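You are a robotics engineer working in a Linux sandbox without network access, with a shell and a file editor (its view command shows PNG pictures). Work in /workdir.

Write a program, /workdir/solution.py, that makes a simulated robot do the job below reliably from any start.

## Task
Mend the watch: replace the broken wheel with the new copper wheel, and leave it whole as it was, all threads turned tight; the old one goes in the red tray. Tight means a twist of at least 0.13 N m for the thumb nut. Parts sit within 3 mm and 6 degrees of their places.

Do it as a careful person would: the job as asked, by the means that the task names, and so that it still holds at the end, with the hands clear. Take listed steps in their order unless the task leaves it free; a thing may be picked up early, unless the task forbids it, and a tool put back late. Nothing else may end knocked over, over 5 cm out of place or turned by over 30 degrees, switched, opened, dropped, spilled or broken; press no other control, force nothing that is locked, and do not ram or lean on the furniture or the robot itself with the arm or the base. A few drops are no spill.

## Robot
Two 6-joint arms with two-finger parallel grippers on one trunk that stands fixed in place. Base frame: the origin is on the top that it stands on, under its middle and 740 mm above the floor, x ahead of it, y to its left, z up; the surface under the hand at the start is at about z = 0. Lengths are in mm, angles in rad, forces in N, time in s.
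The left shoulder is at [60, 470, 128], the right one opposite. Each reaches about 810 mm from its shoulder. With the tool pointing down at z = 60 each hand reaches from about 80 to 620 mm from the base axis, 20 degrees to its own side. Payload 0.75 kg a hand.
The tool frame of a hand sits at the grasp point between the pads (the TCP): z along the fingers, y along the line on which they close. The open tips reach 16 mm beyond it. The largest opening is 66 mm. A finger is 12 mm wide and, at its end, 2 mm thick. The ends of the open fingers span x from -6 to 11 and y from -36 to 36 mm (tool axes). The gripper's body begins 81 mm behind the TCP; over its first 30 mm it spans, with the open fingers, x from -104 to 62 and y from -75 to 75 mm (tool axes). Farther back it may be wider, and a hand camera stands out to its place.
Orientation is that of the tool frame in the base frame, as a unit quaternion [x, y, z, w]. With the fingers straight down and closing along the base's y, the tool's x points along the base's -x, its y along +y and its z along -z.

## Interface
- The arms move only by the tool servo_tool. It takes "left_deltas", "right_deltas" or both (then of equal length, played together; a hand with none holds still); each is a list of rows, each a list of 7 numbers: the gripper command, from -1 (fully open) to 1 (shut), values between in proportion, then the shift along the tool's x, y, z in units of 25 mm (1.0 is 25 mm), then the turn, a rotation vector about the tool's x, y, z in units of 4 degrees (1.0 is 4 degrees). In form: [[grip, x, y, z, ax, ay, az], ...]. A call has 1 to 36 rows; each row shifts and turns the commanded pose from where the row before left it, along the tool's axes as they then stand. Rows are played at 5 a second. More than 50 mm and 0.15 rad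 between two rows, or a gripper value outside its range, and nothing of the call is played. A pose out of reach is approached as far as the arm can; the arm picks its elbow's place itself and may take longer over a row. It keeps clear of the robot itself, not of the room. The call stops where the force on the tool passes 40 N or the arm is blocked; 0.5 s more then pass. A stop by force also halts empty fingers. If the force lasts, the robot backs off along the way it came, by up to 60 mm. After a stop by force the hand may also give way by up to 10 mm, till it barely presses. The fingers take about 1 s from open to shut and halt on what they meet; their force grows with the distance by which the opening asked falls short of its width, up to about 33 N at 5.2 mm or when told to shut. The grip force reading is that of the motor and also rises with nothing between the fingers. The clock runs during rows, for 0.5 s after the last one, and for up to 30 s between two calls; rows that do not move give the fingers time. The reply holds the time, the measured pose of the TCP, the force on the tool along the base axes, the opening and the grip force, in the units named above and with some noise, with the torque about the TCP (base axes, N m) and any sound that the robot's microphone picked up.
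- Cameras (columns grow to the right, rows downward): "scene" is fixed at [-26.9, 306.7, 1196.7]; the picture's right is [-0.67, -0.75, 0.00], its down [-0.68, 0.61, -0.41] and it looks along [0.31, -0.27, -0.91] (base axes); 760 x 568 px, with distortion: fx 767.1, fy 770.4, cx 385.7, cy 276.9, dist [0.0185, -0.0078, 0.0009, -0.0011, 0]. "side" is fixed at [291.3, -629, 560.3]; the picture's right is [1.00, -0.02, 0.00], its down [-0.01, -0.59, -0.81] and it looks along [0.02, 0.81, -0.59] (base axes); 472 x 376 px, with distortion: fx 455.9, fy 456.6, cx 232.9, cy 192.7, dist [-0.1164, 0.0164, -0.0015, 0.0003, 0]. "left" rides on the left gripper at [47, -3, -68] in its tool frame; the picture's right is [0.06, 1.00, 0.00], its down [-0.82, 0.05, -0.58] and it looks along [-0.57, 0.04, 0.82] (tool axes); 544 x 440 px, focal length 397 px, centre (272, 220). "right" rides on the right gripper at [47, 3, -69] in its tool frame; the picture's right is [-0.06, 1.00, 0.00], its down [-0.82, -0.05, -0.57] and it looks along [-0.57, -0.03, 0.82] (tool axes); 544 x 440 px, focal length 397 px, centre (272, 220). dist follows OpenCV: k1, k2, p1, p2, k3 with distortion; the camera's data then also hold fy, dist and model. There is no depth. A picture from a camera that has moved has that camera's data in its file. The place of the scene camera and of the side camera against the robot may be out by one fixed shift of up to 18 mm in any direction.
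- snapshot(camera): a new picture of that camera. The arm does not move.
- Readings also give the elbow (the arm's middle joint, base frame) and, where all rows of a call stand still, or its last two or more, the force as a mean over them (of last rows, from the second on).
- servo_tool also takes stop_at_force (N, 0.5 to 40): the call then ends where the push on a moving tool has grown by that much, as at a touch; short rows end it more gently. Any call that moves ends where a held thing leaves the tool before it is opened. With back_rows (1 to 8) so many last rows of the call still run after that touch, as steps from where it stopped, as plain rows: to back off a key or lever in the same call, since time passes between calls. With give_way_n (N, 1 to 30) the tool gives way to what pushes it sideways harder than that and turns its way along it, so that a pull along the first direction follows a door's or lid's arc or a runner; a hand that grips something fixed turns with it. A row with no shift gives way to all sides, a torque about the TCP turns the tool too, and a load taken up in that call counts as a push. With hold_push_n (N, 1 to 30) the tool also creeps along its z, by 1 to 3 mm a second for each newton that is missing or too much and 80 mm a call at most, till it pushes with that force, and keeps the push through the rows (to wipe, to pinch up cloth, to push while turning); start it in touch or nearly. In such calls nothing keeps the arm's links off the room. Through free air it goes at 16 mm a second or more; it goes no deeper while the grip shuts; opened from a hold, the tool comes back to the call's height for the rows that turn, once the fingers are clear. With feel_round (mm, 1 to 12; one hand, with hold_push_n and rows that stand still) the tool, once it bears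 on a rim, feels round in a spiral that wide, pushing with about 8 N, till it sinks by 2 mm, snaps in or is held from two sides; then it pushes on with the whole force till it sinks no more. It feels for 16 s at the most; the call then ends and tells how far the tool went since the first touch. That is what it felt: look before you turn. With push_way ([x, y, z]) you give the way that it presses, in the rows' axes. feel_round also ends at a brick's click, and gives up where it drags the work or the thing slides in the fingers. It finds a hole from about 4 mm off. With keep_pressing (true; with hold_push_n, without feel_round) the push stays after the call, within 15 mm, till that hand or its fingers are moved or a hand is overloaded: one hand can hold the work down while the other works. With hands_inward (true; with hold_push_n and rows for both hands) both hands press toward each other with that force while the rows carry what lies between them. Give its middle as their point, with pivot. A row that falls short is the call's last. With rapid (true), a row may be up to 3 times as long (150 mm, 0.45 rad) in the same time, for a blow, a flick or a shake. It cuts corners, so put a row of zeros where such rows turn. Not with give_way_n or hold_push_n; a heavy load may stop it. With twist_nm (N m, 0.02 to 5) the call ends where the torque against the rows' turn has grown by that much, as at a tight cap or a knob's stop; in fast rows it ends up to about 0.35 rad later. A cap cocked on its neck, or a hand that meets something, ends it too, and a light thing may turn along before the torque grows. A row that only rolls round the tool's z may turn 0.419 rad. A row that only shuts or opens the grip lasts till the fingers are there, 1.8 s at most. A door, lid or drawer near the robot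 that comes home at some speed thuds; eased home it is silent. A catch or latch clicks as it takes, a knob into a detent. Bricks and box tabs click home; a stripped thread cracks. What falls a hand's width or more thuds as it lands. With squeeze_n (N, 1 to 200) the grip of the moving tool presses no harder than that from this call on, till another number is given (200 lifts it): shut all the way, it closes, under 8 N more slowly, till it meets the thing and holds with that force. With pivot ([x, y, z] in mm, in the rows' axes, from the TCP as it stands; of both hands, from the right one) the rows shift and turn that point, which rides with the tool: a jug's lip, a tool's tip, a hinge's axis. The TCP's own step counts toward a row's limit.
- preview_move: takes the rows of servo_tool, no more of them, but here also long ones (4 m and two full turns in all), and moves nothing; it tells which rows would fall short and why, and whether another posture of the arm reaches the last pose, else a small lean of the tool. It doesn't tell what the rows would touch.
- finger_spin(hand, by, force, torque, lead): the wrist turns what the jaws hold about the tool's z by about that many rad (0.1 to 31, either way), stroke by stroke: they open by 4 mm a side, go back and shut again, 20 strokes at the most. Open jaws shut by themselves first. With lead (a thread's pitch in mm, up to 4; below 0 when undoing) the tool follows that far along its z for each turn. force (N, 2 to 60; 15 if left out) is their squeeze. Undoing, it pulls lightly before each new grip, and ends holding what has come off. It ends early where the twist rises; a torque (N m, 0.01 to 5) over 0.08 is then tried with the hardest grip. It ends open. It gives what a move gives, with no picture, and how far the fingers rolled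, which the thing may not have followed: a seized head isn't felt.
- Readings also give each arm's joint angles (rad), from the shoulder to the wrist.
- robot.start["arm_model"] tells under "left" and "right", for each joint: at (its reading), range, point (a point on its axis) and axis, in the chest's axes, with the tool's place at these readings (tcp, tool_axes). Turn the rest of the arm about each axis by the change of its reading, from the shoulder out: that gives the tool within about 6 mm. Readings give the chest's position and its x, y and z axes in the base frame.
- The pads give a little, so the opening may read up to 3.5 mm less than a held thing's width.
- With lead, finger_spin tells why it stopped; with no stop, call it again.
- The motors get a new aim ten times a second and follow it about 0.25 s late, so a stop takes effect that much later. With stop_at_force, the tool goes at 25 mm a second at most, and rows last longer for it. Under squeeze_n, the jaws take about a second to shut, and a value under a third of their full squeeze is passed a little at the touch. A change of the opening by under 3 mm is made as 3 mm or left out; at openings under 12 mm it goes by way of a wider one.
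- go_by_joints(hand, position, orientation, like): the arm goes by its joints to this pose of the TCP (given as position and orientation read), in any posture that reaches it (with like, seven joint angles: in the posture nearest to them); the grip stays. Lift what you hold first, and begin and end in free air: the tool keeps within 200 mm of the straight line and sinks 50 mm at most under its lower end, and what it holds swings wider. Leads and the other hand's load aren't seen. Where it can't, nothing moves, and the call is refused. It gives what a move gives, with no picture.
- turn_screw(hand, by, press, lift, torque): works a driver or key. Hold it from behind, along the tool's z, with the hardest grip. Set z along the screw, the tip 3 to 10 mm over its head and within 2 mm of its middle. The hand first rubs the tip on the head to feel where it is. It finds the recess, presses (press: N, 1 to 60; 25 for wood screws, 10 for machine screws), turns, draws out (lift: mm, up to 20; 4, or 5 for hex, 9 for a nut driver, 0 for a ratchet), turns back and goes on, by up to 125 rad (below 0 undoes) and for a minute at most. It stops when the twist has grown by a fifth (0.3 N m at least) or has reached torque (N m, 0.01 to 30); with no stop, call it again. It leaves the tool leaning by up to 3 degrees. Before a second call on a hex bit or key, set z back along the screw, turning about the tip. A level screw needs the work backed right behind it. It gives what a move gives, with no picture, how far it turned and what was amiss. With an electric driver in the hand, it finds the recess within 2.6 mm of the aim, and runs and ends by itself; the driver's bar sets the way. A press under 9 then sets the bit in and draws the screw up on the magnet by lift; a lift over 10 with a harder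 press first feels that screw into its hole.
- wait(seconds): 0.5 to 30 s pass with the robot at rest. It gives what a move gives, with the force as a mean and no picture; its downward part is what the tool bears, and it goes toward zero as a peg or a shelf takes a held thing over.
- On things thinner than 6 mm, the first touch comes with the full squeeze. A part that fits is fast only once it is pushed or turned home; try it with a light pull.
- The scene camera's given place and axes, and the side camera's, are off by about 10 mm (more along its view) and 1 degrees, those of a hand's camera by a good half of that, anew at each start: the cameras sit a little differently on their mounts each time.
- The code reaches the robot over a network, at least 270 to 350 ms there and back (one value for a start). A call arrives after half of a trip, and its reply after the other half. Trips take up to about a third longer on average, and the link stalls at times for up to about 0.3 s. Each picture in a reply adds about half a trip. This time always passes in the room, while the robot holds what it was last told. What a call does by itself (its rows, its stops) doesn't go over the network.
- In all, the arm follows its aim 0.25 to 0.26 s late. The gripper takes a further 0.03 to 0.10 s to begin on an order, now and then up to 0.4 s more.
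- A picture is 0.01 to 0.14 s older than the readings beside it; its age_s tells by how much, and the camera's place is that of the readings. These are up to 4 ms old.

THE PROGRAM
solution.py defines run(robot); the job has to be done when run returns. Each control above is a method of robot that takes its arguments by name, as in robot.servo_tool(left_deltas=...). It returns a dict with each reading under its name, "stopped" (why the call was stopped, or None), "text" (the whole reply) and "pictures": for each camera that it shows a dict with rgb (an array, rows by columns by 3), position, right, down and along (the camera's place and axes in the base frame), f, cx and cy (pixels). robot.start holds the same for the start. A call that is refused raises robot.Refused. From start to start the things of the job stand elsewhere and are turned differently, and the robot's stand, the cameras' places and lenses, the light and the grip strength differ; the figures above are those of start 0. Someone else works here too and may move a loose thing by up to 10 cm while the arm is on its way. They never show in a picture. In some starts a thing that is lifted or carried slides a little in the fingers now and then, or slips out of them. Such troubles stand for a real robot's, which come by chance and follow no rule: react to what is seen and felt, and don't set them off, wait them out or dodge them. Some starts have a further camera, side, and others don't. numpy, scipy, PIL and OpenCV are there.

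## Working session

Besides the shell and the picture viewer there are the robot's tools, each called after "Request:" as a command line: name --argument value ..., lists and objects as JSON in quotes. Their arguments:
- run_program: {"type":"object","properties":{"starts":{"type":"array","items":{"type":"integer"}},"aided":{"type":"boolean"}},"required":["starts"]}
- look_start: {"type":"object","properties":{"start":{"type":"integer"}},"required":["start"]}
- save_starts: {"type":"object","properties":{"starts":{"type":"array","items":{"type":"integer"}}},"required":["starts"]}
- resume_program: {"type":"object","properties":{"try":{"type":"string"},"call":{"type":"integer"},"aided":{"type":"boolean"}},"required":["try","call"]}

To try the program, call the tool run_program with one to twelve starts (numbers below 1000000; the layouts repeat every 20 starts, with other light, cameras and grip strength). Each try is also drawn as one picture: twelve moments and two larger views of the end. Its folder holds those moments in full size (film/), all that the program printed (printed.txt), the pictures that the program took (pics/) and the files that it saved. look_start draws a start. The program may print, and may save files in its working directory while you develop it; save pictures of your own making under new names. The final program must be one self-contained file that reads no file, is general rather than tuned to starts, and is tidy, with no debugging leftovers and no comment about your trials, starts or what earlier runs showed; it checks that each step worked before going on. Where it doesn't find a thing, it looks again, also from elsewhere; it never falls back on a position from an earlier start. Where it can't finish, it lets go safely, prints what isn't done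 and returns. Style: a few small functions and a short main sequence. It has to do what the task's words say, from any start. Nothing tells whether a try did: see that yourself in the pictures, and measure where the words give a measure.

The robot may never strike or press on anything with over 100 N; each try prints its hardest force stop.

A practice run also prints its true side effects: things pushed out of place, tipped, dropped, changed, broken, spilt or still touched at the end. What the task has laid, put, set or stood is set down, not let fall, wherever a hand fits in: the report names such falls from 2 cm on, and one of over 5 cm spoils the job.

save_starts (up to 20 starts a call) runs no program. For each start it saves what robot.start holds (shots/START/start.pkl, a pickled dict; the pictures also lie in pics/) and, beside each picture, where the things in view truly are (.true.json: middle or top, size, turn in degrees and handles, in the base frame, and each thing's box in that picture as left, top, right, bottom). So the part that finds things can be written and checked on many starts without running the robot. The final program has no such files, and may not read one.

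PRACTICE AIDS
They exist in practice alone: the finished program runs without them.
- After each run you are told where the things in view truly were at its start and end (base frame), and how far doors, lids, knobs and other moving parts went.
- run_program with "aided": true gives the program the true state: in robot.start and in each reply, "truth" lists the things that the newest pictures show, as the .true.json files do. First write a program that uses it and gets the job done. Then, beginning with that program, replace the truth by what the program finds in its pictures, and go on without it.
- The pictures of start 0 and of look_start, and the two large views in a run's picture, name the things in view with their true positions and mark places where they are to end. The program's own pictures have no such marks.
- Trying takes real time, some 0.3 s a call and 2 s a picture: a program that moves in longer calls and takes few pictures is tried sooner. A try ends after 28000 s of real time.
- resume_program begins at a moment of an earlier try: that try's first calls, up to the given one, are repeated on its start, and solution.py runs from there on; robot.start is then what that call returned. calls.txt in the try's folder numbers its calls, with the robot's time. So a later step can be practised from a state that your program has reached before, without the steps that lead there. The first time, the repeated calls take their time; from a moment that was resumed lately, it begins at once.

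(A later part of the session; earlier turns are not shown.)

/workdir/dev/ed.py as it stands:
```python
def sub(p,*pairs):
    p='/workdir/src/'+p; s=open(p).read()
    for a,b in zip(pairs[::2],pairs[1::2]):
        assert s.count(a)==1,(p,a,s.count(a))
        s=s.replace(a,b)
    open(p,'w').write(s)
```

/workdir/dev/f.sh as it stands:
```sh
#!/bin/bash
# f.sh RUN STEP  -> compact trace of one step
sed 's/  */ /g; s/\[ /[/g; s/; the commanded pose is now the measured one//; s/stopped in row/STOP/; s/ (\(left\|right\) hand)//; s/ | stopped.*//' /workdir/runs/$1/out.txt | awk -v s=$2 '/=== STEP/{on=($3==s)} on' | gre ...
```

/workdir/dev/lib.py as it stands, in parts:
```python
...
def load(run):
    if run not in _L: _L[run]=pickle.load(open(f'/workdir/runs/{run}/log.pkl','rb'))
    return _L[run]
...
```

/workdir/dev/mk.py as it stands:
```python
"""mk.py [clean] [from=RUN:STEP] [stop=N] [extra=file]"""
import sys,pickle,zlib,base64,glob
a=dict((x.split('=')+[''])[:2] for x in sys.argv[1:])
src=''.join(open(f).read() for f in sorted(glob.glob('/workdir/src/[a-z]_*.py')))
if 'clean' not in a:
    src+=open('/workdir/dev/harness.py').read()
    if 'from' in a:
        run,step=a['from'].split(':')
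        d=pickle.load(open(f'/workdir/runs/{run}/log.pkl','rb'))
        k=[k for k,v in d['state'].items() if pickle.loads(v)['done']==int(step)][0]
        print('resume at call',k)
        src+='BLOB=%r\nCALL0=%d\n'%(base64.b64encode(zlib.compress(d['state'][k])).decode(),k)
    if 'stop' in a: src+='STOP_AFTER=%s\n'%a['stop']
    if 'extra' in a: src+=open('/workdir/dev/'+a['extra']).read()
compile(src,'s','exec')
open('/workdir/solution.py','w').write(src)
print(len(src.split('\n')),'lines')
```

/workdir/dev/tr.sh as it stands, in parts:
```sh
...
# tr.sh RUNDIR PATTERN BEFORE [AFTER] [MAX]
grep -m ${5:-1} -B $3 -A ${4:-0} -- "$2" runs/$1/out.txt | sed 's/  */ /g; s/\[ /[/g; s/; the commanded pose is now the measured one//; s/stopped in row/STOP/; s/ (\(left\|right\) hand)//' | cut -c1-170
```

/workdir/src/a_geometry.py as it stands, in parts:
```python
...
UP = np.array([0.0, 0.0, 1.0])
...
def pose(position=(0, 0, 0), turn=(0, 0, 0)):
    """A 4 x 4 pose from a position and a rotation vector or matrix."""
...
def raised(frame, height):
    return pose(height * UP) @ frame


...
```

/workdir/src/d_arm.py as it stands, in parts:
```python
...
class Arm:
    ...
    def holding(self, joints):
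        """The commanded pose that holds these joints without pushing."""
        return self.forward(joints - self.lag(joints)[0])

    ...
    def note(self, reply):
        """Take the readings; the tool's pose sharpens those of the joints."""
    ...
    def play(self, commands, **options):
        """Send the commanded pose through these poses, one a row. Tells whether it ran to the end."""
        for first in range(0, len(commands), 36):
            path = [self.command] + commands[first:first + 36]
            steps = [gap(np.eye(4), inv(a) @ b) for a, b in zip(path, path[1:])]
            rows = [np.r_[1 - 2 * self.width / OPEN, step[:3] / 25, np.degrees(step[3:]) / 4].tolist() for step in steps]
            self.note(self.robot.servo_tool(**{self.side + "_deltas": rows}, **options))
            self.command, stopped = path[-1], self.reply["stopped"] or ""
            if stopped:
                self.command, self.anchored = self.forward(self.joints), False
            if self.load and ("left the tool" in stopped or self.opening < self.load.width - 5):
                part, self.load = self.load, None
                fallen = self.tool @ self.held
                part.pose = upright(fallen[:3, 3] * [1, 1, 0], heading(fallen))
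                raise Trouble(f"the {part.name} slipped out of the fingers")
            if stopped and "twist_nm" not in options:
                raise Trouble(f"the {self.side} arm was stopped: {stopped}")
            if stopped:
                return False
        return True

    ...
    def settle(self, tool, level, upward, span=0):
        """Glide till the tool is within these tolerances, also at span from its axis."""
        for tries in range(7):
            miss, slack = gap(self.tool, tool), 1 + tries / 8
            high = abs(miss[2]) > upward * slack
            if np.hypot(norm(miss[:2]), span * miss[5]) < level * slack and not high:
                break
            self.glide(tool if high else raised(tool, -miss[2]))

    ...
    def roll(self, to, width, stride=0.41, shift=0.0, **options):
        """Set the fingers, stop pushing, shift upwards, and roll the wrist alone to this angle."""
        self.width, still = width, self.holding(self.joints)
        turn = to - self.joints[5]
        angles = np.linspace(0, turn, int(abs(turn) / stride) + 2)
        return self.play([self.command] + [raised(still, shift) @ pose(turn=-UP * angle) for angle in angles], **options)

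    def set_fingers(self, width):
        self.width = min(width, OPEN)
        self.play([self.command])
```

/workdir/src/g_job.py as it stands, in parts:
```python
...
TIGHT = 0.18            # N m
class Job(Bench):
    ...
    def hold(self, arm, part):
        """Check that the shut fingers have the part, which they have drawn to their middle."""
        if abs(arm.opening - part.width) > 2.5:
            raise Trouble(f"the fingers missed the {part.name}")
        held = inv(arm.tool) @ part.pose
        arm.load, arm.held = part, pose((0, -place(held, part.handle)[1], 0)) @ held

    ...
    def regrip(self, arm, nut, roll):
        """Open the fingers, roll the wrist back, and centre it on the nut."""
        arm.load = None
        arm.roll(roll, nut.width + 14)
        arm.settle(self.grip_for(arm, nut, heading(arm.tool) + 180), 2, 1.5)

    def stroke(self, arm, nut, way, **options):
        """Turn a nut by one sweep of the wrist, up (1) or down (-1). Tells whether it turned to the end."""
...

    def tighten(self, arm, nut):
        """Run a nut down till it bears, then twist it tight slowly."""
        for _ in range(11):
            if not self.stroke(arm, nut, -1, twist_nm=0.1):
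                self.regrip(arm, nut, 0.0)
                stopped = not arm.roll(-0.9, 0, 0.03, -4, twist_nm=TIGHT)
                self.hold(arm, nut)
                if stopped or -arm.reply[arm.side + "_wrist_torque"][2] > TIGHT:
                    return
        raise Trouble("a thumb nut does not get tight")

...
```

```bash
cd /workdir; cat src/a_geometry.py src/b_pictures.py src/c_shapes.py
```

```text
"""Mend the watch: strip it, swap the broken wheel for the copper one, and build it up again.

Places are in the frame of the watch: the origin on the table under its axis, x towards XII, z up.
Lengths are in mm; angles are in degrees, except those of joints and rotation vectors.
"""
from collections import namedtuple
from contextlib import suppress
from dataclasses import dataclass, replace
from itertools import chain

import cv2
import numpy as np
from numpy.linalg import inv, norm
from scipy.ndimage import distance_transform_edt, gaussian_filter1d, maximum_filter
from scipy.spatial.transform import Rotation

# ---------------------------------------------------------------- geometry

UP = np.array([0.0, 0.0, 1.0])
TIP = 16.0


def pose(position=(0, 0, 0), turn=(0, 0, 0)):
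    """A 4 x 4 pose from a position and a rotation vector or matrix."""
    out = np.eye(4)
    turn = np.asarray(turn, float)
    out[:3, :3] = turn if turn.ndim == 2 else cv2.Rodrigues(turn)[0]
    out[:3, 3] = position
    return out


def place(frame, points):
    return np.asarray(points, float) @ frame[:3, :3].T + frame[:3, 3]


def gap(a, b):
    """Shift and rotation vector that lead from pose a to pose b, in their common axes."""
    return np.r_[b[:3, 3] - a[:3, 3], Rotation.from_matrix(b[:3, :3] @ a[:3, :3].T).as_rotvec()]


def nudged(frame, step):
    return pose(frame[:3, 3] + step[:3], cv2.Rodrigues(np.asarray(step[3:], float))[0] @ frame[:3, :3])


def raised(frame, height):
    return pose(height * UP) @ frame


def polar(radius, degrees, z=0.0):
    angle = np.radians(degrees)
    return np.stack(np.broadcast_arrays(radius * np.cos(angle), radius * np.sin(angle), z), -1)


def upright(position, degrees=0.0):
    return pose(position, UP * np.radians(degrees))


def heading(frame):
    return np.degrees(np.arctan2(frame[1, 0], frame[0, 0]))


def wrap(degrees, period=360.0):
    return (degrees + period / 2) % period - period / 2


def pointing_down(tips, degrees):
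    """The tool with its axis upright, its fingertips at tips and its camera looking towards degrees."""
    return upright(tips, degrees) @ pose(TIP * UP, np.diag([-1.0, 1.0, -1.0]))


def spread(*sigmas):
    return np.diag(np.hstack(sigmas) ** 2.0)


# ---------------------------------------------------------------- pictures

# Weightings of a picture's log colours.
BRIGHT = np.array([1, 1, 1]) / 3
WARM = np.array([0.7, 0.0, -0.7])
RED = np.array([0.9, -0.7, -0.2])


class View:
    """A picture and the pose of the camera that took it."""

    def __init__(self, picture, camera):
        self.camera = camera
        self.focus = np.array([picture["f"], picture.get("fy", picture["f"])])
        self.middle = np.array([picture["cx"], picture["cy"]]) - 0.5
        self.distortion = picture.get("dist", np.zeros(5))
        self.image = cv2.GaussianBlur(picture["rgb"].astype(np.float32) + 12, (0, 0), 0.6)
        self.blind = np.ones(self.image.shape[:2], np.uint8)
        self.blind[3:-3, 3:-3] = 0

    def project(self, points):
        local = (np.asarray(points, float) - self.camera[:3, 3]) @ self.camera[:3, :3]
        depth = np.maximum(local[..., 2], 5.0)
        x, y = local[..., 0] / depth, local[..., 1] / depth
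        if any(self.distortion):
            k1, k2, p1, p2, k3 = self.distortion
            r2 = np.minimum(x * x + y * y, 1.0)
            scale = 1 + r2 * (k1 + r2 * (k2 + r2 * k3))
            x, y = (x * scale + 2 * p1 * x * y + p2 * (r2 + 2 * x * x),
                    y * scale + 2 * p2 * x * y + p1 * (r2 + 2 * y * y))
        return np.stack([x, y], -1) * self.focus + self.middle

    def sample(self, pixels):
        pixels = np.clip(pixels, -9, 9999).astype(np.float32)
        return cv2.remap(self.image, pixels[..., 0], pixels[..., 1], cv2.INTER_LINEAR, borderMode=cv2.BORDER_REPLICATE)

    def sees(self, pixels):
        rows, columns = self.blind.shape
        return self.blind[np.clip(pixels[..., 1], 0, rows - 1).round().astype(int),
                          np.clip(pixels[..., 0], 0, columns - 1).round().astype(int)] == 0

    def hide(self, points):
        """Leave out the part of the picture that the hull of these points covers."""
        hull = cv2.convexHull(np.clip(self.project(points), -3000, 3000).astype(np.int32))
        cv2.fillConvexPoly(self.blind, hull, 1)
        cv2.polylines(self.blind, [hull], True, 1, 6)

    def from_above(self, centre, half, step):
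        """A level square of points round centre, their log colours, and which of them are in sight."""
        ticks = np.arange(-half, half + step / 2, step)
        points = np.stack(np.broadcast_arrays(ticks[:, None], ticks[None], 0.0), -1) + centre
        pixels = self.project(points)
        return points, np.log(self.sample(pixels)), self.sees(pixels)


def camera_of(picture):
    axes = np.array([picture["right"], picture["down"], picture["along"]]).T
    return pose(picture["position"], Rotation.from_matrix(axes).as_matrix())


def spots(view, rings, centre, half, most=4):
    """The places near centre that best show a pattern of rings, each (inner, outer, colour weighting)."""
    size = max(outer for _, outer, _ in rings)
    step = max(1.0, size / 40)
    points, colours, seen = view.from_above(centre, half + size, step)
    ticks = np.arange(-int(size / step), int(size / step) + 1) * step
    radius, score = np.hypot(ticks[:, None], ticks), 0
    for inner, outer, colour in rings:
        ring = ((radius >= inner) & (radius <= outer)).astype(float)
        cover = cv2.filter2D(seen * 1.0, -1, ring / ring.sum())
        mean = cv2.filter2D(seen * (colours @ colour), -1, ring / ring.sum()) / np.maximum(cover, 0.01)
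        score = score + np.where(cover > 0.4, mean, -9)
    peaks = (score == maximum_filter(score, int(size / step) | 1)) & (score > 0.15)
    peaks &= abs(points - centre).max(-1) <= half
    return points[peaks][np.argsort(-score[peaks])[:most]]


# An edge: its points, its direction there, the way across it, and the colour weighting that rises on that
# way ("line" for a dark line). Where a wall hangs from the edge and faces the eye, its foot is seen instead.
Curve = namedtuple("Curve", "points along across change wall", defaults=[0.0])
Fit = namedtuple("Fit", "pose share count doubt")


def find_edges(view, frame, curve, reach):
    """Search across a curve for its edge. Gives its visible points, their finds, normals and success."""
    facing = ((place(inv(frame), view.camera[:3, 3]) - curve.points) * curve.across).sum(1) > 0
    points = curve.points - curve.wall * facing[:, None] * UP
    at, ahead, outside = (view.project(place(frame, points + 0.1 * way)) for way in (0, curve.along, curve.across))
    normal = (ahead - at)[:, ::-1] * [1, -1]
    normal *= (np.sign((normal * (outside - at)).sum(1)) / (norm(normal, axis=1) + 1e-12))[:, None]
    steps = np.arange(-reach - 3, reach + 3.01, 0.5)
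    profile, line = view.sample(at[:, None] + steps[:, None] * normal[:, None]), isinstance(curve.change, str)
    slopes, strength = (gaussian_filter1d(values, 2, axis=1, order=1 + line)
                        for values in (profile, np.log(profile) @ (4 * BRIGHT if line else 2 * curve.change)))
    here = strength[:, 6:-6] * (strength[:, 6:-6] >= strength[:, 5:-7]) * (strength[:, 6:-6] > strength[:, 7:-5])
    score = np.sqrt(np.clip(here, 0, 0.15 if line else 0.4)) * np.exp(-0.4 * (steps[6:-6] / reach) ** 2)
    row, peak = np.arange(len(at)), score.argmax(1) + 6
    before, top, after = ((slopes[row, peak + side] * slopes[row, peak]).sum(1) for side in (-1, 0, 1))
    offset = steps[peak] + np.clip(0.25 * (after - before) / np.maximum(2 * top - before - after, 1e-9), -1, 1)
    seen = view.sees(at)
    return points[seen], (at + offset[:, None] * normal)[seen], normal[seen], (score.max(1) > 0.1)[seen]


def staged(curves, *reaches):
    return [(curves, reach) for reach in reaches]


def fit(view, stages, guess, doubt, start=None):
    """Fit a shape's edges to a picture, in stages of (curves, reach of the search in pixels).

    doubt is the covariance of guess, and start is where the search begins. Gives the pose, the
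    share of the visible edge points that agree with it, their number, and the doubt that is left.
    """
    step, stiffness = gap(guess, guess if start is None else start), inv(doubt)
    for curves, reach in stages:
        edges = [find_edges(view, nudged(guess, step), curve, reach) for curve in curves]
        points, finds, normals, found = map(np.concatenate, zip(*edges))
        if found.sum() < 6:
            return Fit(guess, 0.0, 0, doubt)

        def misses(trial):
            return ((view.project(place(nudged(guess, trial), points)) - finds) * normals).sum(1)

        miss = misses(step)
        slope = np.array([misses(step + 1e-4 * axis) - miss for axis in np.eye(6)]).T / 1e-4
        for turn in range(5):
            weight = found / (1 + (miss / max(0.4, reach / (2 + 2 * turn))) ** 2)
            left = inv(slope.T @ (slope * weight[:, None]) + stiffness)
            step = step - left @ (slope.T @ (weight * miss) + stiffness @ step)
            miss = misses(step)
    agree = found & (abs(miss) < 1.0)
    return Fit(nudged(guess, step), agree.mean(), int(agree.sum()), left)


def best(fits, enough=1.0):
    """The best of these fits, or the first of which this share agrees."""
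    tried = []
    for found in fits:
        if found.share > enough and found.count > 50:
            return found
        tried.append(found)
    return max(tried, key=lambda found: found.count * found.share)


# ---------------------------------------------------------------- shapes

def circle(radius, z, change, count, wall=0.0, centre=(0, 0, 0)):
    degrees = (np.arange(count) + 0.5) * 360 / count
    return Curve(polar(radius, degrees, z) + centre, polar(1, degrees + 90), polar(1, degrees), change, wall)


def lines(starts, ends, change, count, wall=0.0, across=None):
    """Straight edges; unless told otherwise, the way across them is level and to their right."""
    starts, ends = np.atleast_2d(starts, ends)
    share = (np.arange(count) + 0.5) / count
    points = (starts[:, None] + share[:, None] * (ends - starts)[:, None]).reshape(-1, 3)
    along = np.repeat((ends - starts) / norm(ends - starts, axis=1)[:, None], count, 0)
    return Curve(points, along, np.cross(along, UP) if across is None else np.array(across, float), change, wall)


def outline(corners, change, count, wall=0.0):
    return lines(corners[:-1], corners[1:], change, count, wall)


def moved(curves, frame):
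    turn = frame[:3, :3].T
    return [Curve(place(frame, c.points), c.along @ turn, c.across @ turn, c.change, c.wall) for c in curves]


def merged(curves):
    """One curve from several of the same kind."""
    return Curve(*(np.concatenate([curve[field] for curve in curves]) for field in range(3)), *curves[0][3:])


def cogs(teeth, colour):
    """The toothed edge of a wheel of module 2, with a tooth along x."""
    radius = teeth + np.array([-2.25, 0, 1.8, 1.8, 0, -2.25])
    flanks = np.degrees(np.array([-1.56, -1.32, -0.54, 0.54, 1.32, 1.56]) / radius)
    corners = polar(np.tile(radius, teeth), (np.arange(teeth)[:, None] * 360 / teeth + flanks).ravel(), 4.4)
    return outline(np.r_[corners, corners[:1]], -colour, 1, 4.4)


def hand_shape(colour, neck, widest, half, tip):
    side = np.array([[18, 1.9, 2.5], [neck, 1.9, 2.5], [widest, half, 2.5], [tip, 0, 2.5]])
    return [circle(9, 9.7, -colour, 60, 9.7), outline(np.r_[side * [1, -1, 1], side[-2::-1]], -colour, 10, 2.3)]


def tray_shape():
    starts = np.array([[50, -30, 20], [40, 40, 20], [-50, 30, 20], [-40, -40, 20.0]])
    return [lines(starts, starts * [[1, -1, 1], [-1, 1, 1], [1, -1, 1], [-1, 1, 1]], -RED, 30, 20)]


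def finger_corners(opening, side):
    """Tip corners (near, far, outer) and two points up the finger (far inner, near outer), from the tips."""
    corners = np.array([[8.2, 0, 0], [-1.6, 0, 0], [8.2, 2, 0], [-17.9, 4.55, -45], [16.4, 19.3, -40]])
    return (corners + [0, opening / 2, 0]) * [1, side, 1]


def finger_edges(opening):
    curves = []
    for side in (1, -1):
        near, far, outer, far_up, outer_up = finger_corners(opening, side)
        curves += [lines(near + 0.12 * (far - near), far + 0.12 * (near - far), BRIGHT, 14, across=(0, -side, 0)),
                   lines(far + 0.05 * (far_up - far), far_up, BRIGHT, 25, across=(0, -side, 0)),
                   lines(outer + 0.05 * (outer_up - outer), outer_up, BRIGHT, 25, across=(1, side, 0))]
    return curves


def finger_hull(opening, side):
    near, far, outer, far_up, outer_up = finger_corners(opening, side)
    return np.array([near, far, outer, far + 1.4 * (far_up - far), outer + 1.4 * (outer_up - outer)]) + TIP * UP


def dial_stages(z):
    """The stages that fit the dial with its face at this height: rims and hours, then all its print."""
    def ticks(degrees, inner, outer, count):
        return lines(polar(inner, degrees, z), polar(outer, degrees, z), "line", count)

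    rims = [circle(86, z, WARM - BRIGHT, 180), circle(40, z, BRIGHT - WARM, 90)]
    hours = ticks(np.arange(30, 360, 30), 74, 78.5, 5)
    marks = [outline(np.array([[64.6, -7, z], [81.7, 0, z], [64.6, 7, z], [64.6, -7, z]]), -RED, 12)]
    fine = [merged([circle(42, z, "line", 90), circle(60, z, "line", 150), circle(83, z, "line", 120),
                    ticks(np.arange(0, 360, 6), 79.8, 81.5, 2), hours])]
    return staged(rims + marks + [hours], 20, 12, 6) + staged(fine + marks, 3, 2, 1.5)


STUDS = (60, 180, -60)
CASE = [circle(88.75, 30, -WARM, 120), circle(84.8, 11.55, WARM, 160),
        merged([circle(6.5, 31.35, -WARM, 30, 19.8, polar(72, stud)) for stud in STUDS]),
        merged([circle(3, 31.35, WARM, 14, 0, polar(72, stud)) for stud in STUDS])]
CENTRE_WHEEL = moved([cogs(24, WARM), merged([circle(3.7, 4.4, WARM, 16, 0, polar(14.7, 14.8 + 60 * hole))
                                              for hole in range(6)])], pose(11.8 * UP))
WATCH_RINGS = [(12, 35, -BRIGHT / 2), (46, 82, BRIGHT), (92, 104, -BRIGHT / 2)]
```

```bash
cd /workdir; grep -l finger_spin runs/*/calls.txt | tr '\n' ' '; echo; ls runs | sed 's/_start.*//' | uniq -c | tr '\n' ' '; echo; cat > /tmp/rows.py <<'E'
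import sys,pickle,numpy as np
np.set_printoptions(linewidth=200,suppress=True,precision=3)
d=pickle.load(open(f'/workdir/runs/{sys.argv[1]}/log.pkl','rb'))['log']
for i in map(int,sys.argv[2].split(',')):
    e=d[i]; k=[k for k in e['kw'] if k.endswith('deltas')][0]
    print(i,{a:b for a,b in e['kw'].items() if a!=k}, len(e['kw'][k]), e['r']['stopped'])
    print(np.array(e['kw'][k])[:4]*[1,25,25,25,4,4,4])
E
python3 /tmp/rows.py 020_start0 169,177,182,184,186,190,192,196,203,220
```

```text
runs/009_start0/calls.txt 
      1 002       2 003       4 004       2 005       1 006       1 007       1 008       1 009       1 010       1 011       1 012       1 013      12 014       2 015       1 016      10 017       1 018       1 019       8 020 
169 {'twist_nm': 0.1} 17 None
[[ 1.     0.    -0.     0.    -0.    -0.     0.   ]
 [ 1.     0.527  0.805  4.9   -0.04  -0.037 -0.121]
 [ 1.    -0.     0.    -0.     0.     0.    22.511]
 [ 1.    -0.     0.     0.     0.    -0.    22.511]]
177 {'twist_nm': 0.1} 17 None
[[ 1.    -0.     0.     0.     0.    -0.     0.   ]
 [ 1.    -0.132  0.524  3.779 -0.134  0.016  0.68 ]
 [ 1.     0.     0.     0.    -0.     0.    22.487]
 [ 1.     0.     0.     0.     0.    -0.    22.487]]
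182 {'twist_nm': 0.1} 17 stopped in row 4 (right hand): the torque grew by the amount asked; the commanded pose is now the measured one
[[ 1.    -0.     0.     0.    -0.     0.     0.   ]
 [ 1.     0.341  0.19   3.599  0.047  0.153  0.064]
 [ 1.     0.    -0.     0.    -0.     0.    22.483]
 [ 1.     0.    -0.     0.     0.    -0.    22.483]]
184 {'twist_nm': 0.18} 33 None
[[ 1.     0.     0.     0.    -0.     0.    -0.   ]
 [ 1.     0.514 -0.397  3.669  0.129  0.116 -0.653]
 [ 1.     0.     0.     0.    -0.    -0.     1.683]
 [ 1.     0.     0.    -0.     0.    -0.     1.683]]
186 {'twist_nm': 0.1} 17 stopped in row 4 (right hand): the torque grew by the amount asked; the commanded pose is now the measured one
[[ 1.    -0.     0.     0.     0.     0.     0.   ]
 [ 1.     0.581  0.455  3.873  0.026  0.083  0.06 ]
 [ 1.     0.     0.     0.    -0.     0.    22.534]
 [ 1.     0.    -0.     0.    -0.    -0.    22.534]]
190 {'twist_nm': 0.1} 17 None
[[ 1.     0.     0.    -0.    -0.    -0.    -0.   ]
 [ 1.    -0.21   0.928  3.733 -0.013 -0.132  0.112]
 [ 1.    -0.     0.     0.     0.     0.    22.533]
 [ 1.     0.    -0.     0.     0.     0.    22.533]]
192 {'twist_nm': 0.1} 17 stopped in row 5 (right hand): the torque grew by the amount asked; the commanded pose is now the measured one
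[[ 1.     0.    -0.     0.     0.    -0.    -0.   ]
 [ 1.     0.982  0.11   3.78   0.065  0.211  0.015]
 [ 1.    -0.     0.     0.    -0.    -0.    22.536]
 [ 1.     0.     0.     0.    -0.     0.    22.536]]
196 {'twist_nm': 0.1} 17 None
[[ 1.     0.    -0.     0.    -0.     0.     0.   ]
 [ 1.    -1.298  0.204  5.277 -0.063 -0.356 -0.108]
 [ 1.    -0.    -0.     0.    -0.     0.    22.541]
 [ 1.     0.    -0.     0.     0.    -0.    22.541]]
203 {'twist_nm': 0.1} 32 stopped in row 26 (right hand): the held thing left the tool; the commanded pose is now the measured one
[[ 1.     0.     0.     0.    -0.    -0.     0.   ]
 [ 1.    -1.238 -0.149  4.905  0.048 -0.348 -0.482]
 [ 1.     0.    -0.     0.     0.    -0.    11.284]
 [ 1.    -0.     0.     0.    -0.     0.    11.284]]
220 {'twist_nm': 0.1} 32 stopped in row 10 (right hand): the held thing left the tool; the commanded pose is now the measured one
[[ 1.     0.     0.     0.     0.    -0.    -0.   ]
 [ 1.     0.261  1.046  3.913 -0.117  0.096  0.004]
 [ 1.     0.    -0.    -0.     0.     0.    11.253]
 [ 1.     0.    -0.    -0.     0.     0.    11.253]]
```

```bash
cd /workdir; grep -n "def roll" -A12 dev/old/src_017/d_arm.py; grep -n "def stroke" -B8 -A45 dev/old/src_017/g_job.py
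```

```text
218:    def roll(self, to, width, stride=0.41, shift=0.0, **options):
219-        """Set the fingers, shift upwards, and roll the wrist joint alone to this angle (rising undoes a nut)."""
220-        self.width = width
221-        turn, start = to - self.inverse(self.command, self.joints)[5], raised(self.command, shift)
222-        angles = np.linspace(0, turn, int(abs(turn) / stride) + 2)
223-        return self.play([self.command] + [start @ pose(turn=-UP * angle) for angle in angles], **options)
224-
225-    def set_fingers(self, width, **options):
226-        self.width = min(width, OPEN)
227-        self.play([self.command], **options)
125-
126-    def regrip(self, arm, nut, roll):
127-        """Open the fingers, roll the wrist back, and centre it on the nut."""
128-        arm.load = None
129-        arm.roll(roll, 33)
130-        miss = place(nut.pose, nut.handle) - arm.tips
131-        arm.play([pose(0.7 * miss @ arm.base[:3, :3]) @ arm.command])
132-
133:    def stroke(self, arm, nut, way, **options):
134-        """Turn a nut by one sweep of the wrist, up (1) or down (-1). Tells whether it turned to the end."""
135-        self.regrip(arm, nut, -way * ROLL)
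136-        ending = way < 0 and nut.at(nut.seat, 0.9)
137-        done = arm.roll(way * ROLL, 0, 0.2 if ending else 0.41, way * STROKE * (not ending), **options)
138-        height = nut.pose[2, 3] - nut.seat[2, 3] + way * (ROLL + way * arm.joints[5]) / (2 * np.pi)
139-        nut.pose = raised(nut.seat, np.clip(height, 0, THREAD))
140-        self.hold(arm, nut)
141-        return done
142-
143-    def unscrew(self, arm, nut):
144-        """Undo a nut till it follows a light pull."""
145-        for _ in range(12):
146-            self.stroke(arm, nut, 1)
147-            if nut.at(raised(nut.seat, THREAD), 0.1):
148-                gripping = arm.tool
149-                if self.lift(arm, 5):
150-                    return
151-                arm.glide(gripping, free=False)
152-        raise Trouble("a thumb nut does not come off")
153-
154-    def tighten(self, nut):
155-        """Run a nut down till it bears, then twist it tight slowly."""
156-        arm = self.locate(nut)
157-        self.grasp(arm, nut)
158-        for _ in range(12):
159-            if not self.stroke(arm, nut, -1, twist_nm=0.1):
160-                arm.play([arm.forward(arm.joints - arm.sag)])
161-                self.regrip(arm, nut, 0.0)
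162-                arm.set_fingers(0)
163-                self.hold(arm, nut)
164-                if not arm.roll(-0.9, 0, 0.03, twist_nm=TIGHT):
165-                    break
166-        else:
167-            raise Trouble("a thumb nut does not get tight")
168-        self.release(arm)
169-        self.check(arm, nut, nut.seat)
170-
171-    # -- building up
172-
173-    def rehearse(self, arm, part):
174-        """Look at the open case from where a part will be put in, and see how the centre wheel is turned."""
175-        last, part.pose = part.pose, part.seat
176-        tool, part.pose = self.grip_for(arm, part), last
177-        self.use(arm).width = OPEN
178-        for height in (70, 40):
```

```bash
cd /workdir; for s in 0 1 2; do grep -h "roll<tighten\|roll<stroke.*torque grew" runs/017_start$s/out.txt | sed 's/  */ /g; s/; the commanded pose.*//' | cut -c1-170; echo; done 2>/dev/null| head -50; ls runs | grep 017
```

```text
 #493 l t1206 roll<stroke [35.1 63.2 43.1] y-23 l0.3 c [ 4. -1. 11.] F [ 3. -4. 2.] Tz -0.12 o 19.5 stopped in row 16 (left hand): the torque grew by the amount asked
 #498 l t1213 roll<tighten [37.6 61.2 50.1] y-48 l1.7 c [2. 1. 2.] F [-0. -0. -1.] Tz -0.01 o 0.0 stopped in row 3 (left hand): the held thing left the tool

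 #487 l t1213 roll<stroke [35.1 64. 41.3] y-31 l0.2 c [ 1. -5. 15.] F [ 4. -6. 4.] Tz -0.16 o 19.1 stopped in row 16 (left hand): the torque grew by the amount asked
 #492 l t1224 roll<tighten [36.3 63.5 46.6] y-70 l0.5 c [ 1. -2. 8.] F [ 4. -5. 3.] Tz -0.02 o 19.1 stopped in row 13 (left hand): the torque grew by the amount asked

 #529 l t1277 roll<stroke [35.1 62.8 42.4] y-37 l0.1 c [ 4. -1. 13.] F [-5. 5. 1.] Tz -0.15 o 19.8 stopped in row 17 (left hand): the torque grew by the amount asked
 #534 l t1286 roll<tighten [37. 61.3 49.6] y-62 l1.0 c [ 2. -0. 5.] F [-2. 3. -1.] Tz 0.0 o 0.0 stopped in row 12 (left hand): the held thing left the tool

017_start0
017_start1
017_start2
017_start3
017_start4
017_start5
017_start6
017_start7
017_start8
017_start9
```

```bash
cd /workdir; for s in 4 6; do echo == $s; grep -n "passe\|force" runs/020_start$s/out.txt | sed 's/  */ /g' | cut -c1-260 | head; done; dev/f.sh 020_start6 4 200 | sed -n 1,70p
```

```text
== 4
448: #323 r t859 roll<stroke [ 31.3 -43. 45.7] y90 l6.1 c [ 5. -16. 14.] F [-4. -5. -2.] Tz -0.01 o 0.0 stops so far: 1, the hardest at 42 N | stopped in row 16 (right hand): the force on the tool passed its limit at 42 N (the readings are from after the stop)
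== 6
514: #393 l t1082 roll<stroke [ 53.1 -71.1 45.6] y-23 l7.6 c [-16. 7. 11.] F [ 5. -6. 2.] Tz 0.02 o 0.0 stops so far: 1, the hardest at 51 N | stopped in row 17 (left hand): the force on the tool passed its limit at 51 N (the readings are from after the stop);
=== STEP 4 take_off thumb nut at call 95 cpu 3
> take_off thumb nut
 > take thumb nut
 > locate thumb nut 
 #95 l t184 go<rise [-166.9 -80.3 88.5] y-0 l0.6 c [1. -5. -51.] F [0. -1. -5.] Tz 0.01 o 34.5 
 #96 l t186 go<travel [35.9 -61.6 104.8] y-60 l3.1 c [-202. -21. 6.] F [-9. 12. -2.] Tz 0.0 o 34.5 
 #98 l t189 go<travel [34.9 -60.6 66.3] y-60 l1.3 c [0. -1. 48.] F [13. -18. 1.] Tz 0.0 o 34.5 
 sight True fits 1 best 0.86/165 moved [-0.7 0.2 0.8] [-0.1 -0. 0. ]
 find thumb nut True fits 1 best 0.83/83 [35.7 -61.9 40.1] h0.0 l0.2 TRUE [36. -63. 40.] h0 tilt0
 > grasp left thumb nut
 #100 l t192 glide<settle [36.1 -62.9 49.9] y-60 l2.1 c [-1. -1. 42.] F [12. -16. 2.] Tz -0.01 o 34.5 
 #101 l t195 glide<settle [36.3 -63. 53.9] y-60 l2.2 c [1. -3. 18.] F [0. 0. -3.] Tz 0.0 o 34.5 
 #102 l t198 glide<settle [36.8 -63.7 42.6] y-60 l2.4 c [1. -2. 30.] F [9. -14. 0.] Tz 0.0 o 34.5 
 #103 l t200 set_fingers<grasp [36.4 -63. 45.7] y-60 l2.3 c [1. -3. 16.] F [-8. 11. -0.] Tz 0.02 o 19.8 
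 > unscrew left thumb nut
 #104 l t203 roll<regrip [35.9 -63. 46.9] y144 l2.1 c [2. -3. 14.] F [0. -1. -1.] Tz 0.0 o 33.7 
 #105 l t206 glide<settle [34.8 -61.4 40.5] y144 l2.2 c [3. -4. 23.] F [10. -15. 1.] Tz -0.01 o 33.7 
 #106 l t208 glide<settle [34.9 -61.7 46.5] y144 l2.3 c [2. -3. 15.] F [-6. 8. -3.] Tz 0.02 o 33.7 
 #107 l t211 glide<settle [36.1 -63.2 51.8] y144 l2.8 c [0. -2. 10.] F [-7. 10. -2.] Tz 0.0 o 33.7 
 #108 l t214 glide<settle [34.4 -61.3 39.3] y144 l1.9 c [2. -3. 22.] F [4. -6. -2.] Tz -0.01 o 33.7 
 #109 l t217 glide<settle [36. -63.2 53.4] y144 l3.1 c [1. -2. 6.] F [-9. 12. -1.] Tz 0.0 o 33.7 
 #110 l t220 glide<settle [35.1 -61.6 40.4] y144 l2.0 c [2. -3. 21.] F [8. -11. 0.] Tz 0.03 o 33.7 
 #111 l t225 roll<stroke [34.8 -60.6 41.5] y121 l2.0 c [1. -4. 16.] F [-7. 9. -6.] Tz -0.03 o 19.5 
 #112 l t229 roll<regrip [33.9 -60.1 40.6] y144 l1.7 c [2. -4. 17.] F [-0. 1. -2.] Tz 0.02 o 33.5 
 #113 l t232 glide<settle [34.2 -60.6 42.4] y144 l1.9 c [1. -3. 15.] F [-3. 3. -3.] Tz 0.0 o 33.5 
 #114 l t237 roll<stroke [34.9 -60.6 44. ] y121 l2.1 c [1. -4. 16.] F [4. -6. -2.] Tz -0.02 o 19.4 
 #115 l t241 roll<regrip [34.9 -60.8 44.2] y144 l2.1 c [0. -3. 15.] F [8. -11. 1.] Tz 0.0 o 33.4 
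 #116 l t246 roll<stroke [34.6 -60.4 44.9] y121 l2.1 c [2. -3. 15.] F [2. -3. -0.] Tz -0.01 o 19.5 
 #117 l t250 roll<regrip [34.1 -60.2 45.9] y144 l2.1 c [2. -3. 16.] F [-6. 8. -3.] Tz -0.01 o 33.5 
 #118 l t255 roll<stroke [34.7 -60.3 47.8] y121 l2.2 c [1. -3. 13.] F [4. -5. -0.] Tz -0.03 o 19.5 
 #119 l t260 roll<regrip [34.6 -60.4 48.5] y144 l2.2 c [1. -3. 15.] F [7. -10. 2.] Tz 0.03 o 33.5 
 #120 l t262 glide<settle [35.2 -60.9 49.2] y144 l2.4 c [1. -2. 15.] F [-6. 8. -2.] Tz 0.04 o 33.5 
 #121 l t265 glide<settle [34.8 -62.7 49.5] y144 l2.5 c [1. -2. 14.] F [1. -2. 1.] Tz -0.01 o 33.5 
 #122 l t268 glide<settle [35.3 -61.6 48. ] y144 l2.3 c [1. -3. 14.] F [-7. 9. -3.] Tz 0.01 o 33.5 
 #123 l t273 roll<stroke [35.4 -61.6 48.3] y121 l2.3 c [1. -3. 13.] F [3. -4. 0.] Tz -0.02 o 19.8 
 #124 l t277 roll<regrip [35.1 -61.2 46.4] y144 l2.2 c [1. -3. 17.] F [-4. 7. -3.] Tz 0.0 o 33.7 
 #125 l t282 roll<stroke [35.1 -60.8 47.7] y121 l2.3 c [1. -3. 15.] F [-2. 2. 1.] Tz -0.04 o 19.8 
 #126 l t286 roll<regrip [34.7 -59.9 46.2] y144 l2.0 c [1. -4. 15.] F [3. -3. 0.] Tz 0.01 o 33.7 
 #127 l t289 glide<settle [35.3 -60.7 52.7] y144 l2.2 c [1. -3. 9.] F [-5. 6. 0.] Tz 0.01 o 33.7 
 #128 l t292 glide<settle [35.4 -61.8 46.3] y144 l2.4 c [1. -2. 16.] F [6. -8. 2.] Tz 0.02 o 33.7 
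 #129 l t295 glide<settle [36.2 -61.4 47.2] y144 l2.2 c [-0. -3. 14.] F [8. -9. 1.] Tz -0.02 o 33.7 
 #130 l t299 roll<stroke [35.9 -61.7 48.8] y121 l2.5 c [0. -3. 13.] F [-5. 7. -0.] Tz 0.03 o 19.2 
 = gauge True fits 1 best 0.86/62 held [-0.4 0.1 1.6 -2.4 -0.9 121. ] at [35.6 -61.5 47.2] h0.1 l0.4
 sight True fits 1 best 0.85/128 moved [0.1 -0.5 0.1] [-0. -0. 0.1]
 = unscrew [36. -62.4 47.3] h0.0 l0.0 TRUE [37. -63. 46.] h-164 tilt5
 #132 l t303 glide<lift [35.3 -62.1 54.6] y121 l2.2 c [2. -3. 8.] F [8. -12. 2.] Tz 0.01 o 19.2 
 = gauge True fits 1 best 0.74/53 held [-0.4 0.1 1.6 -2.2 -0.7 120.9] at [35. -61.8 53. ] h0.2 l0.3
 > set_down left [-216. -136. 0.]
 #134 l t305 go<rise [33.2 -58.5 96.3] y121 l2.2 c [3. -6. -24.] F [-7. 9. -3.] Tz -0.03 o 19.2 
 #135 l t309 go<travel [-217.1 -134.8 102.4] y0 l0.3 c [251. 70. 9.] F [-3. 16. -3.] Tz -0.01 o 19.2 
 #137 l t312 go<travel [-216.6 -137.9 33.2] y-0 l0.7 c [-1. 0. 77.] F [-0. -2. 3.] Tz 0.0 o 19.2 
 = gauge True fits 1 best 0.90/65 held [-0.3 0.2 1.5 -1.9 -0.5 120.9] at [-216.4 -137.8 31.7] h-121.0 l1.9
 #139 l t316 glide<set_down [-216.8 -135.7 6.6] y-0 l0.1 c [-0. -4. 32.] F [-0. 1. -2.] Tz 0.01 o 19.2 
 #140 l t319 glide<set_down [-216.7 -136.3 1.6] y-0 l0.1 c [-0. -4. 19.] F [1. -7. 6.] Tz 0.03 o 19.2 
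 > release left
 #141 l t321 release<set_down [-216.7 -136.3 1.6] y-0 l0.1 c [0. -4. 9.] F [3. -9. 0.] Tz 0.01 o 19.2 
 #142 l t322 set_fingers<release [-216.7 -136.2 1.6] y-0 l0.1 c [-0. -4. 13.] F [1. -2. -0.] Tz 0.02 o 33.3 
 #143 l t325 glide<release [-217.1 -134.3 19.5] y-0 l0.3 c [0. -6. -5.] F [1. -2. -2.] Tz 0.01 o 33.3 
```

```bash
cd /workdir/dev; cat ed.py; python3 - <<'E'
import pickle
d=pickle.load(open('/workdir/runs/020_start0/log.pkl','rb'))['log']
ks=set()
for i,e in enumerate(d):
    ks|=set(e['r'])
    if e['r'].get('heard'): print(i,e['tag'],e['r']['heard'])
print(ks)
E
ls /workdir/runs/020_start0; cat /workdir/runs/020_start0/printed.txt | head
```

```text
def sub(p,*pairs):
    p='/workdir/src/'+p; s=open(p).read()
    for a,b in zip(pairs[::2],pairs[1::2]):
        assert s.count(a)==1,(p,a,s.count(a))
        s=s.replace(a,b)
    open(p,'w').write(s)
44 glide<lift<take pop
{'left_position', 'right_mean force', 'right_gripper_force', 'pictures', 'truth', 'stopped in row 26 (right hand)', "left joints allow a turn about the tool's z of", 'heard', 'right_joint angles', 'left_orientation', 'left_wrist_torque', 'right_orientation', 'right_elbow', 'chest axes', 'left_mean force', 'taken', 'left_opening', 'chest position', 'left_gripper_force', 'left_joint angles', 'stopped in row 11 (right hand)', 'left_contact_force', 'stopped in row 5 (right hand)', 'right_wrist_torque', 'right_contact_force', 'right_opening', 'stopped in row 4 (right hand)', "right joints allow a turn about the tool's z of", 'text', 'right_position', 'stopped in row 10 (right hand)', 'time', 'left_elbow', 'stopped'}
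calls.txt
film
film.png
log.pkl
out.txt
pics
printed.txt
solution.py
Trouble: the fingers missed the thumb nut
Trouble: the fingers missed the thumb nut
Trouble: the fingers missed the thumb nut
Trouble: the fingers missed the thumb nut
Trouble: the fingers missed the thumb nut
Not done: screw on thumb nut
Not done: put on hour hand
Not done: put on minute hand
Not done: put on cap
Not done: withdraw
```

```bash
cd /workdir/dev; python3 - <<'E'
from ed import sub
sub('d_arm.py',
'''        """Set the fingers, stop pushing, shift upwards, and roll the wrist alone to this angle."""
        self.width, still = width, self.holding(self.joints)
        turn = to - self.joints[5]
        angles = np.linspace(0, turn, int(abs(turn) / stride) + 2)
        return self.play([self.command] + [raised(still, shift) @ pose(turn=-UP * angle) for angle in angles], **options)
''','''        """Set the fingers, stop pushing, shift upwards, and roll the wrist alone to this angle.

        No row before the roll may turn at all, or a twist stop would watch that row's axis.
        """
        self.width, turn = width, to - self.joints[5]
        still = pose(self.holding(self.joints)[:3, 3] + shift * UP, self.command[:3, :3])
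        angles = np.linspace(0, turn, int(abs(turn) / stride) + 2)
        return self.play([self.command] + [still @ pose(turn=-UP * angle) for angle in angles], **options)
''',
'''            high = abs(miss[2]) > upward * slack
            if np.hypot(norm(miss[:2]), span * miss[5]) < level * slack and not high:
''','''            high, leaning = abs(miss[2]) > upward * slack, norm(miss[3:5]) > 0.025 * slack
            if np.hypot(norm(miss[:2]), span * miss[5]) < level * slack and not high and not leaning:
''',
'''            self.note(self.robot.servo_tool(**{self.side + "_deltas": rows}, **options))
            self.command, stopped = path[-1], self.reply["stopped"] or ""
''','''            reply = self.robot.servo_tool(**{self.side + "_deltas": rows}, **options)
            self.command, stopped = path[-1], reply["stopped"] or ""
            self.note(reply)
''')
sub('g_job.py',
'''    def tighten(self, arm, nut):
        """Run a nut down till it bears, then twist it tight slowly."""
        for _ in range(11):
            if not self.stroke(arm, nut, -1, twist_nm=0.1):
                self.regrip(arm, nut, 0.0)
                stopped = not arm.roll(-0.9, 0, 0.03, -4, twist_nm=TIGHT)
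                self.hold(arm, nut)
                if stopped or -arm.reply[arm.side + "_wrist_torque"][2] > TIGHT:
                    return
''','''    def withstands(self, arm, nut):
        """Twist a nut down slowly. Tells whether it withstood the full torque."""
        self.regrip(arm, nut, 0.0)
        turned = arm.roll(-0.9, 0, 0.03, -4, twist_nm=TIGHT)
        self.hold(arm, nut)
        return not turned

    def tighten(self, arm, nut):
        """Run a nut down till it bears, twist it tight, and try it once more."""
        for _ in range(11):
            if not self.stroke(arm, nut, -1, twist_nm=0.1) and self.withstands(arm, nut) and self.withstands(arm, nut):
                return
''')
E
python3 mk.py
```

```text
1348 lines
```

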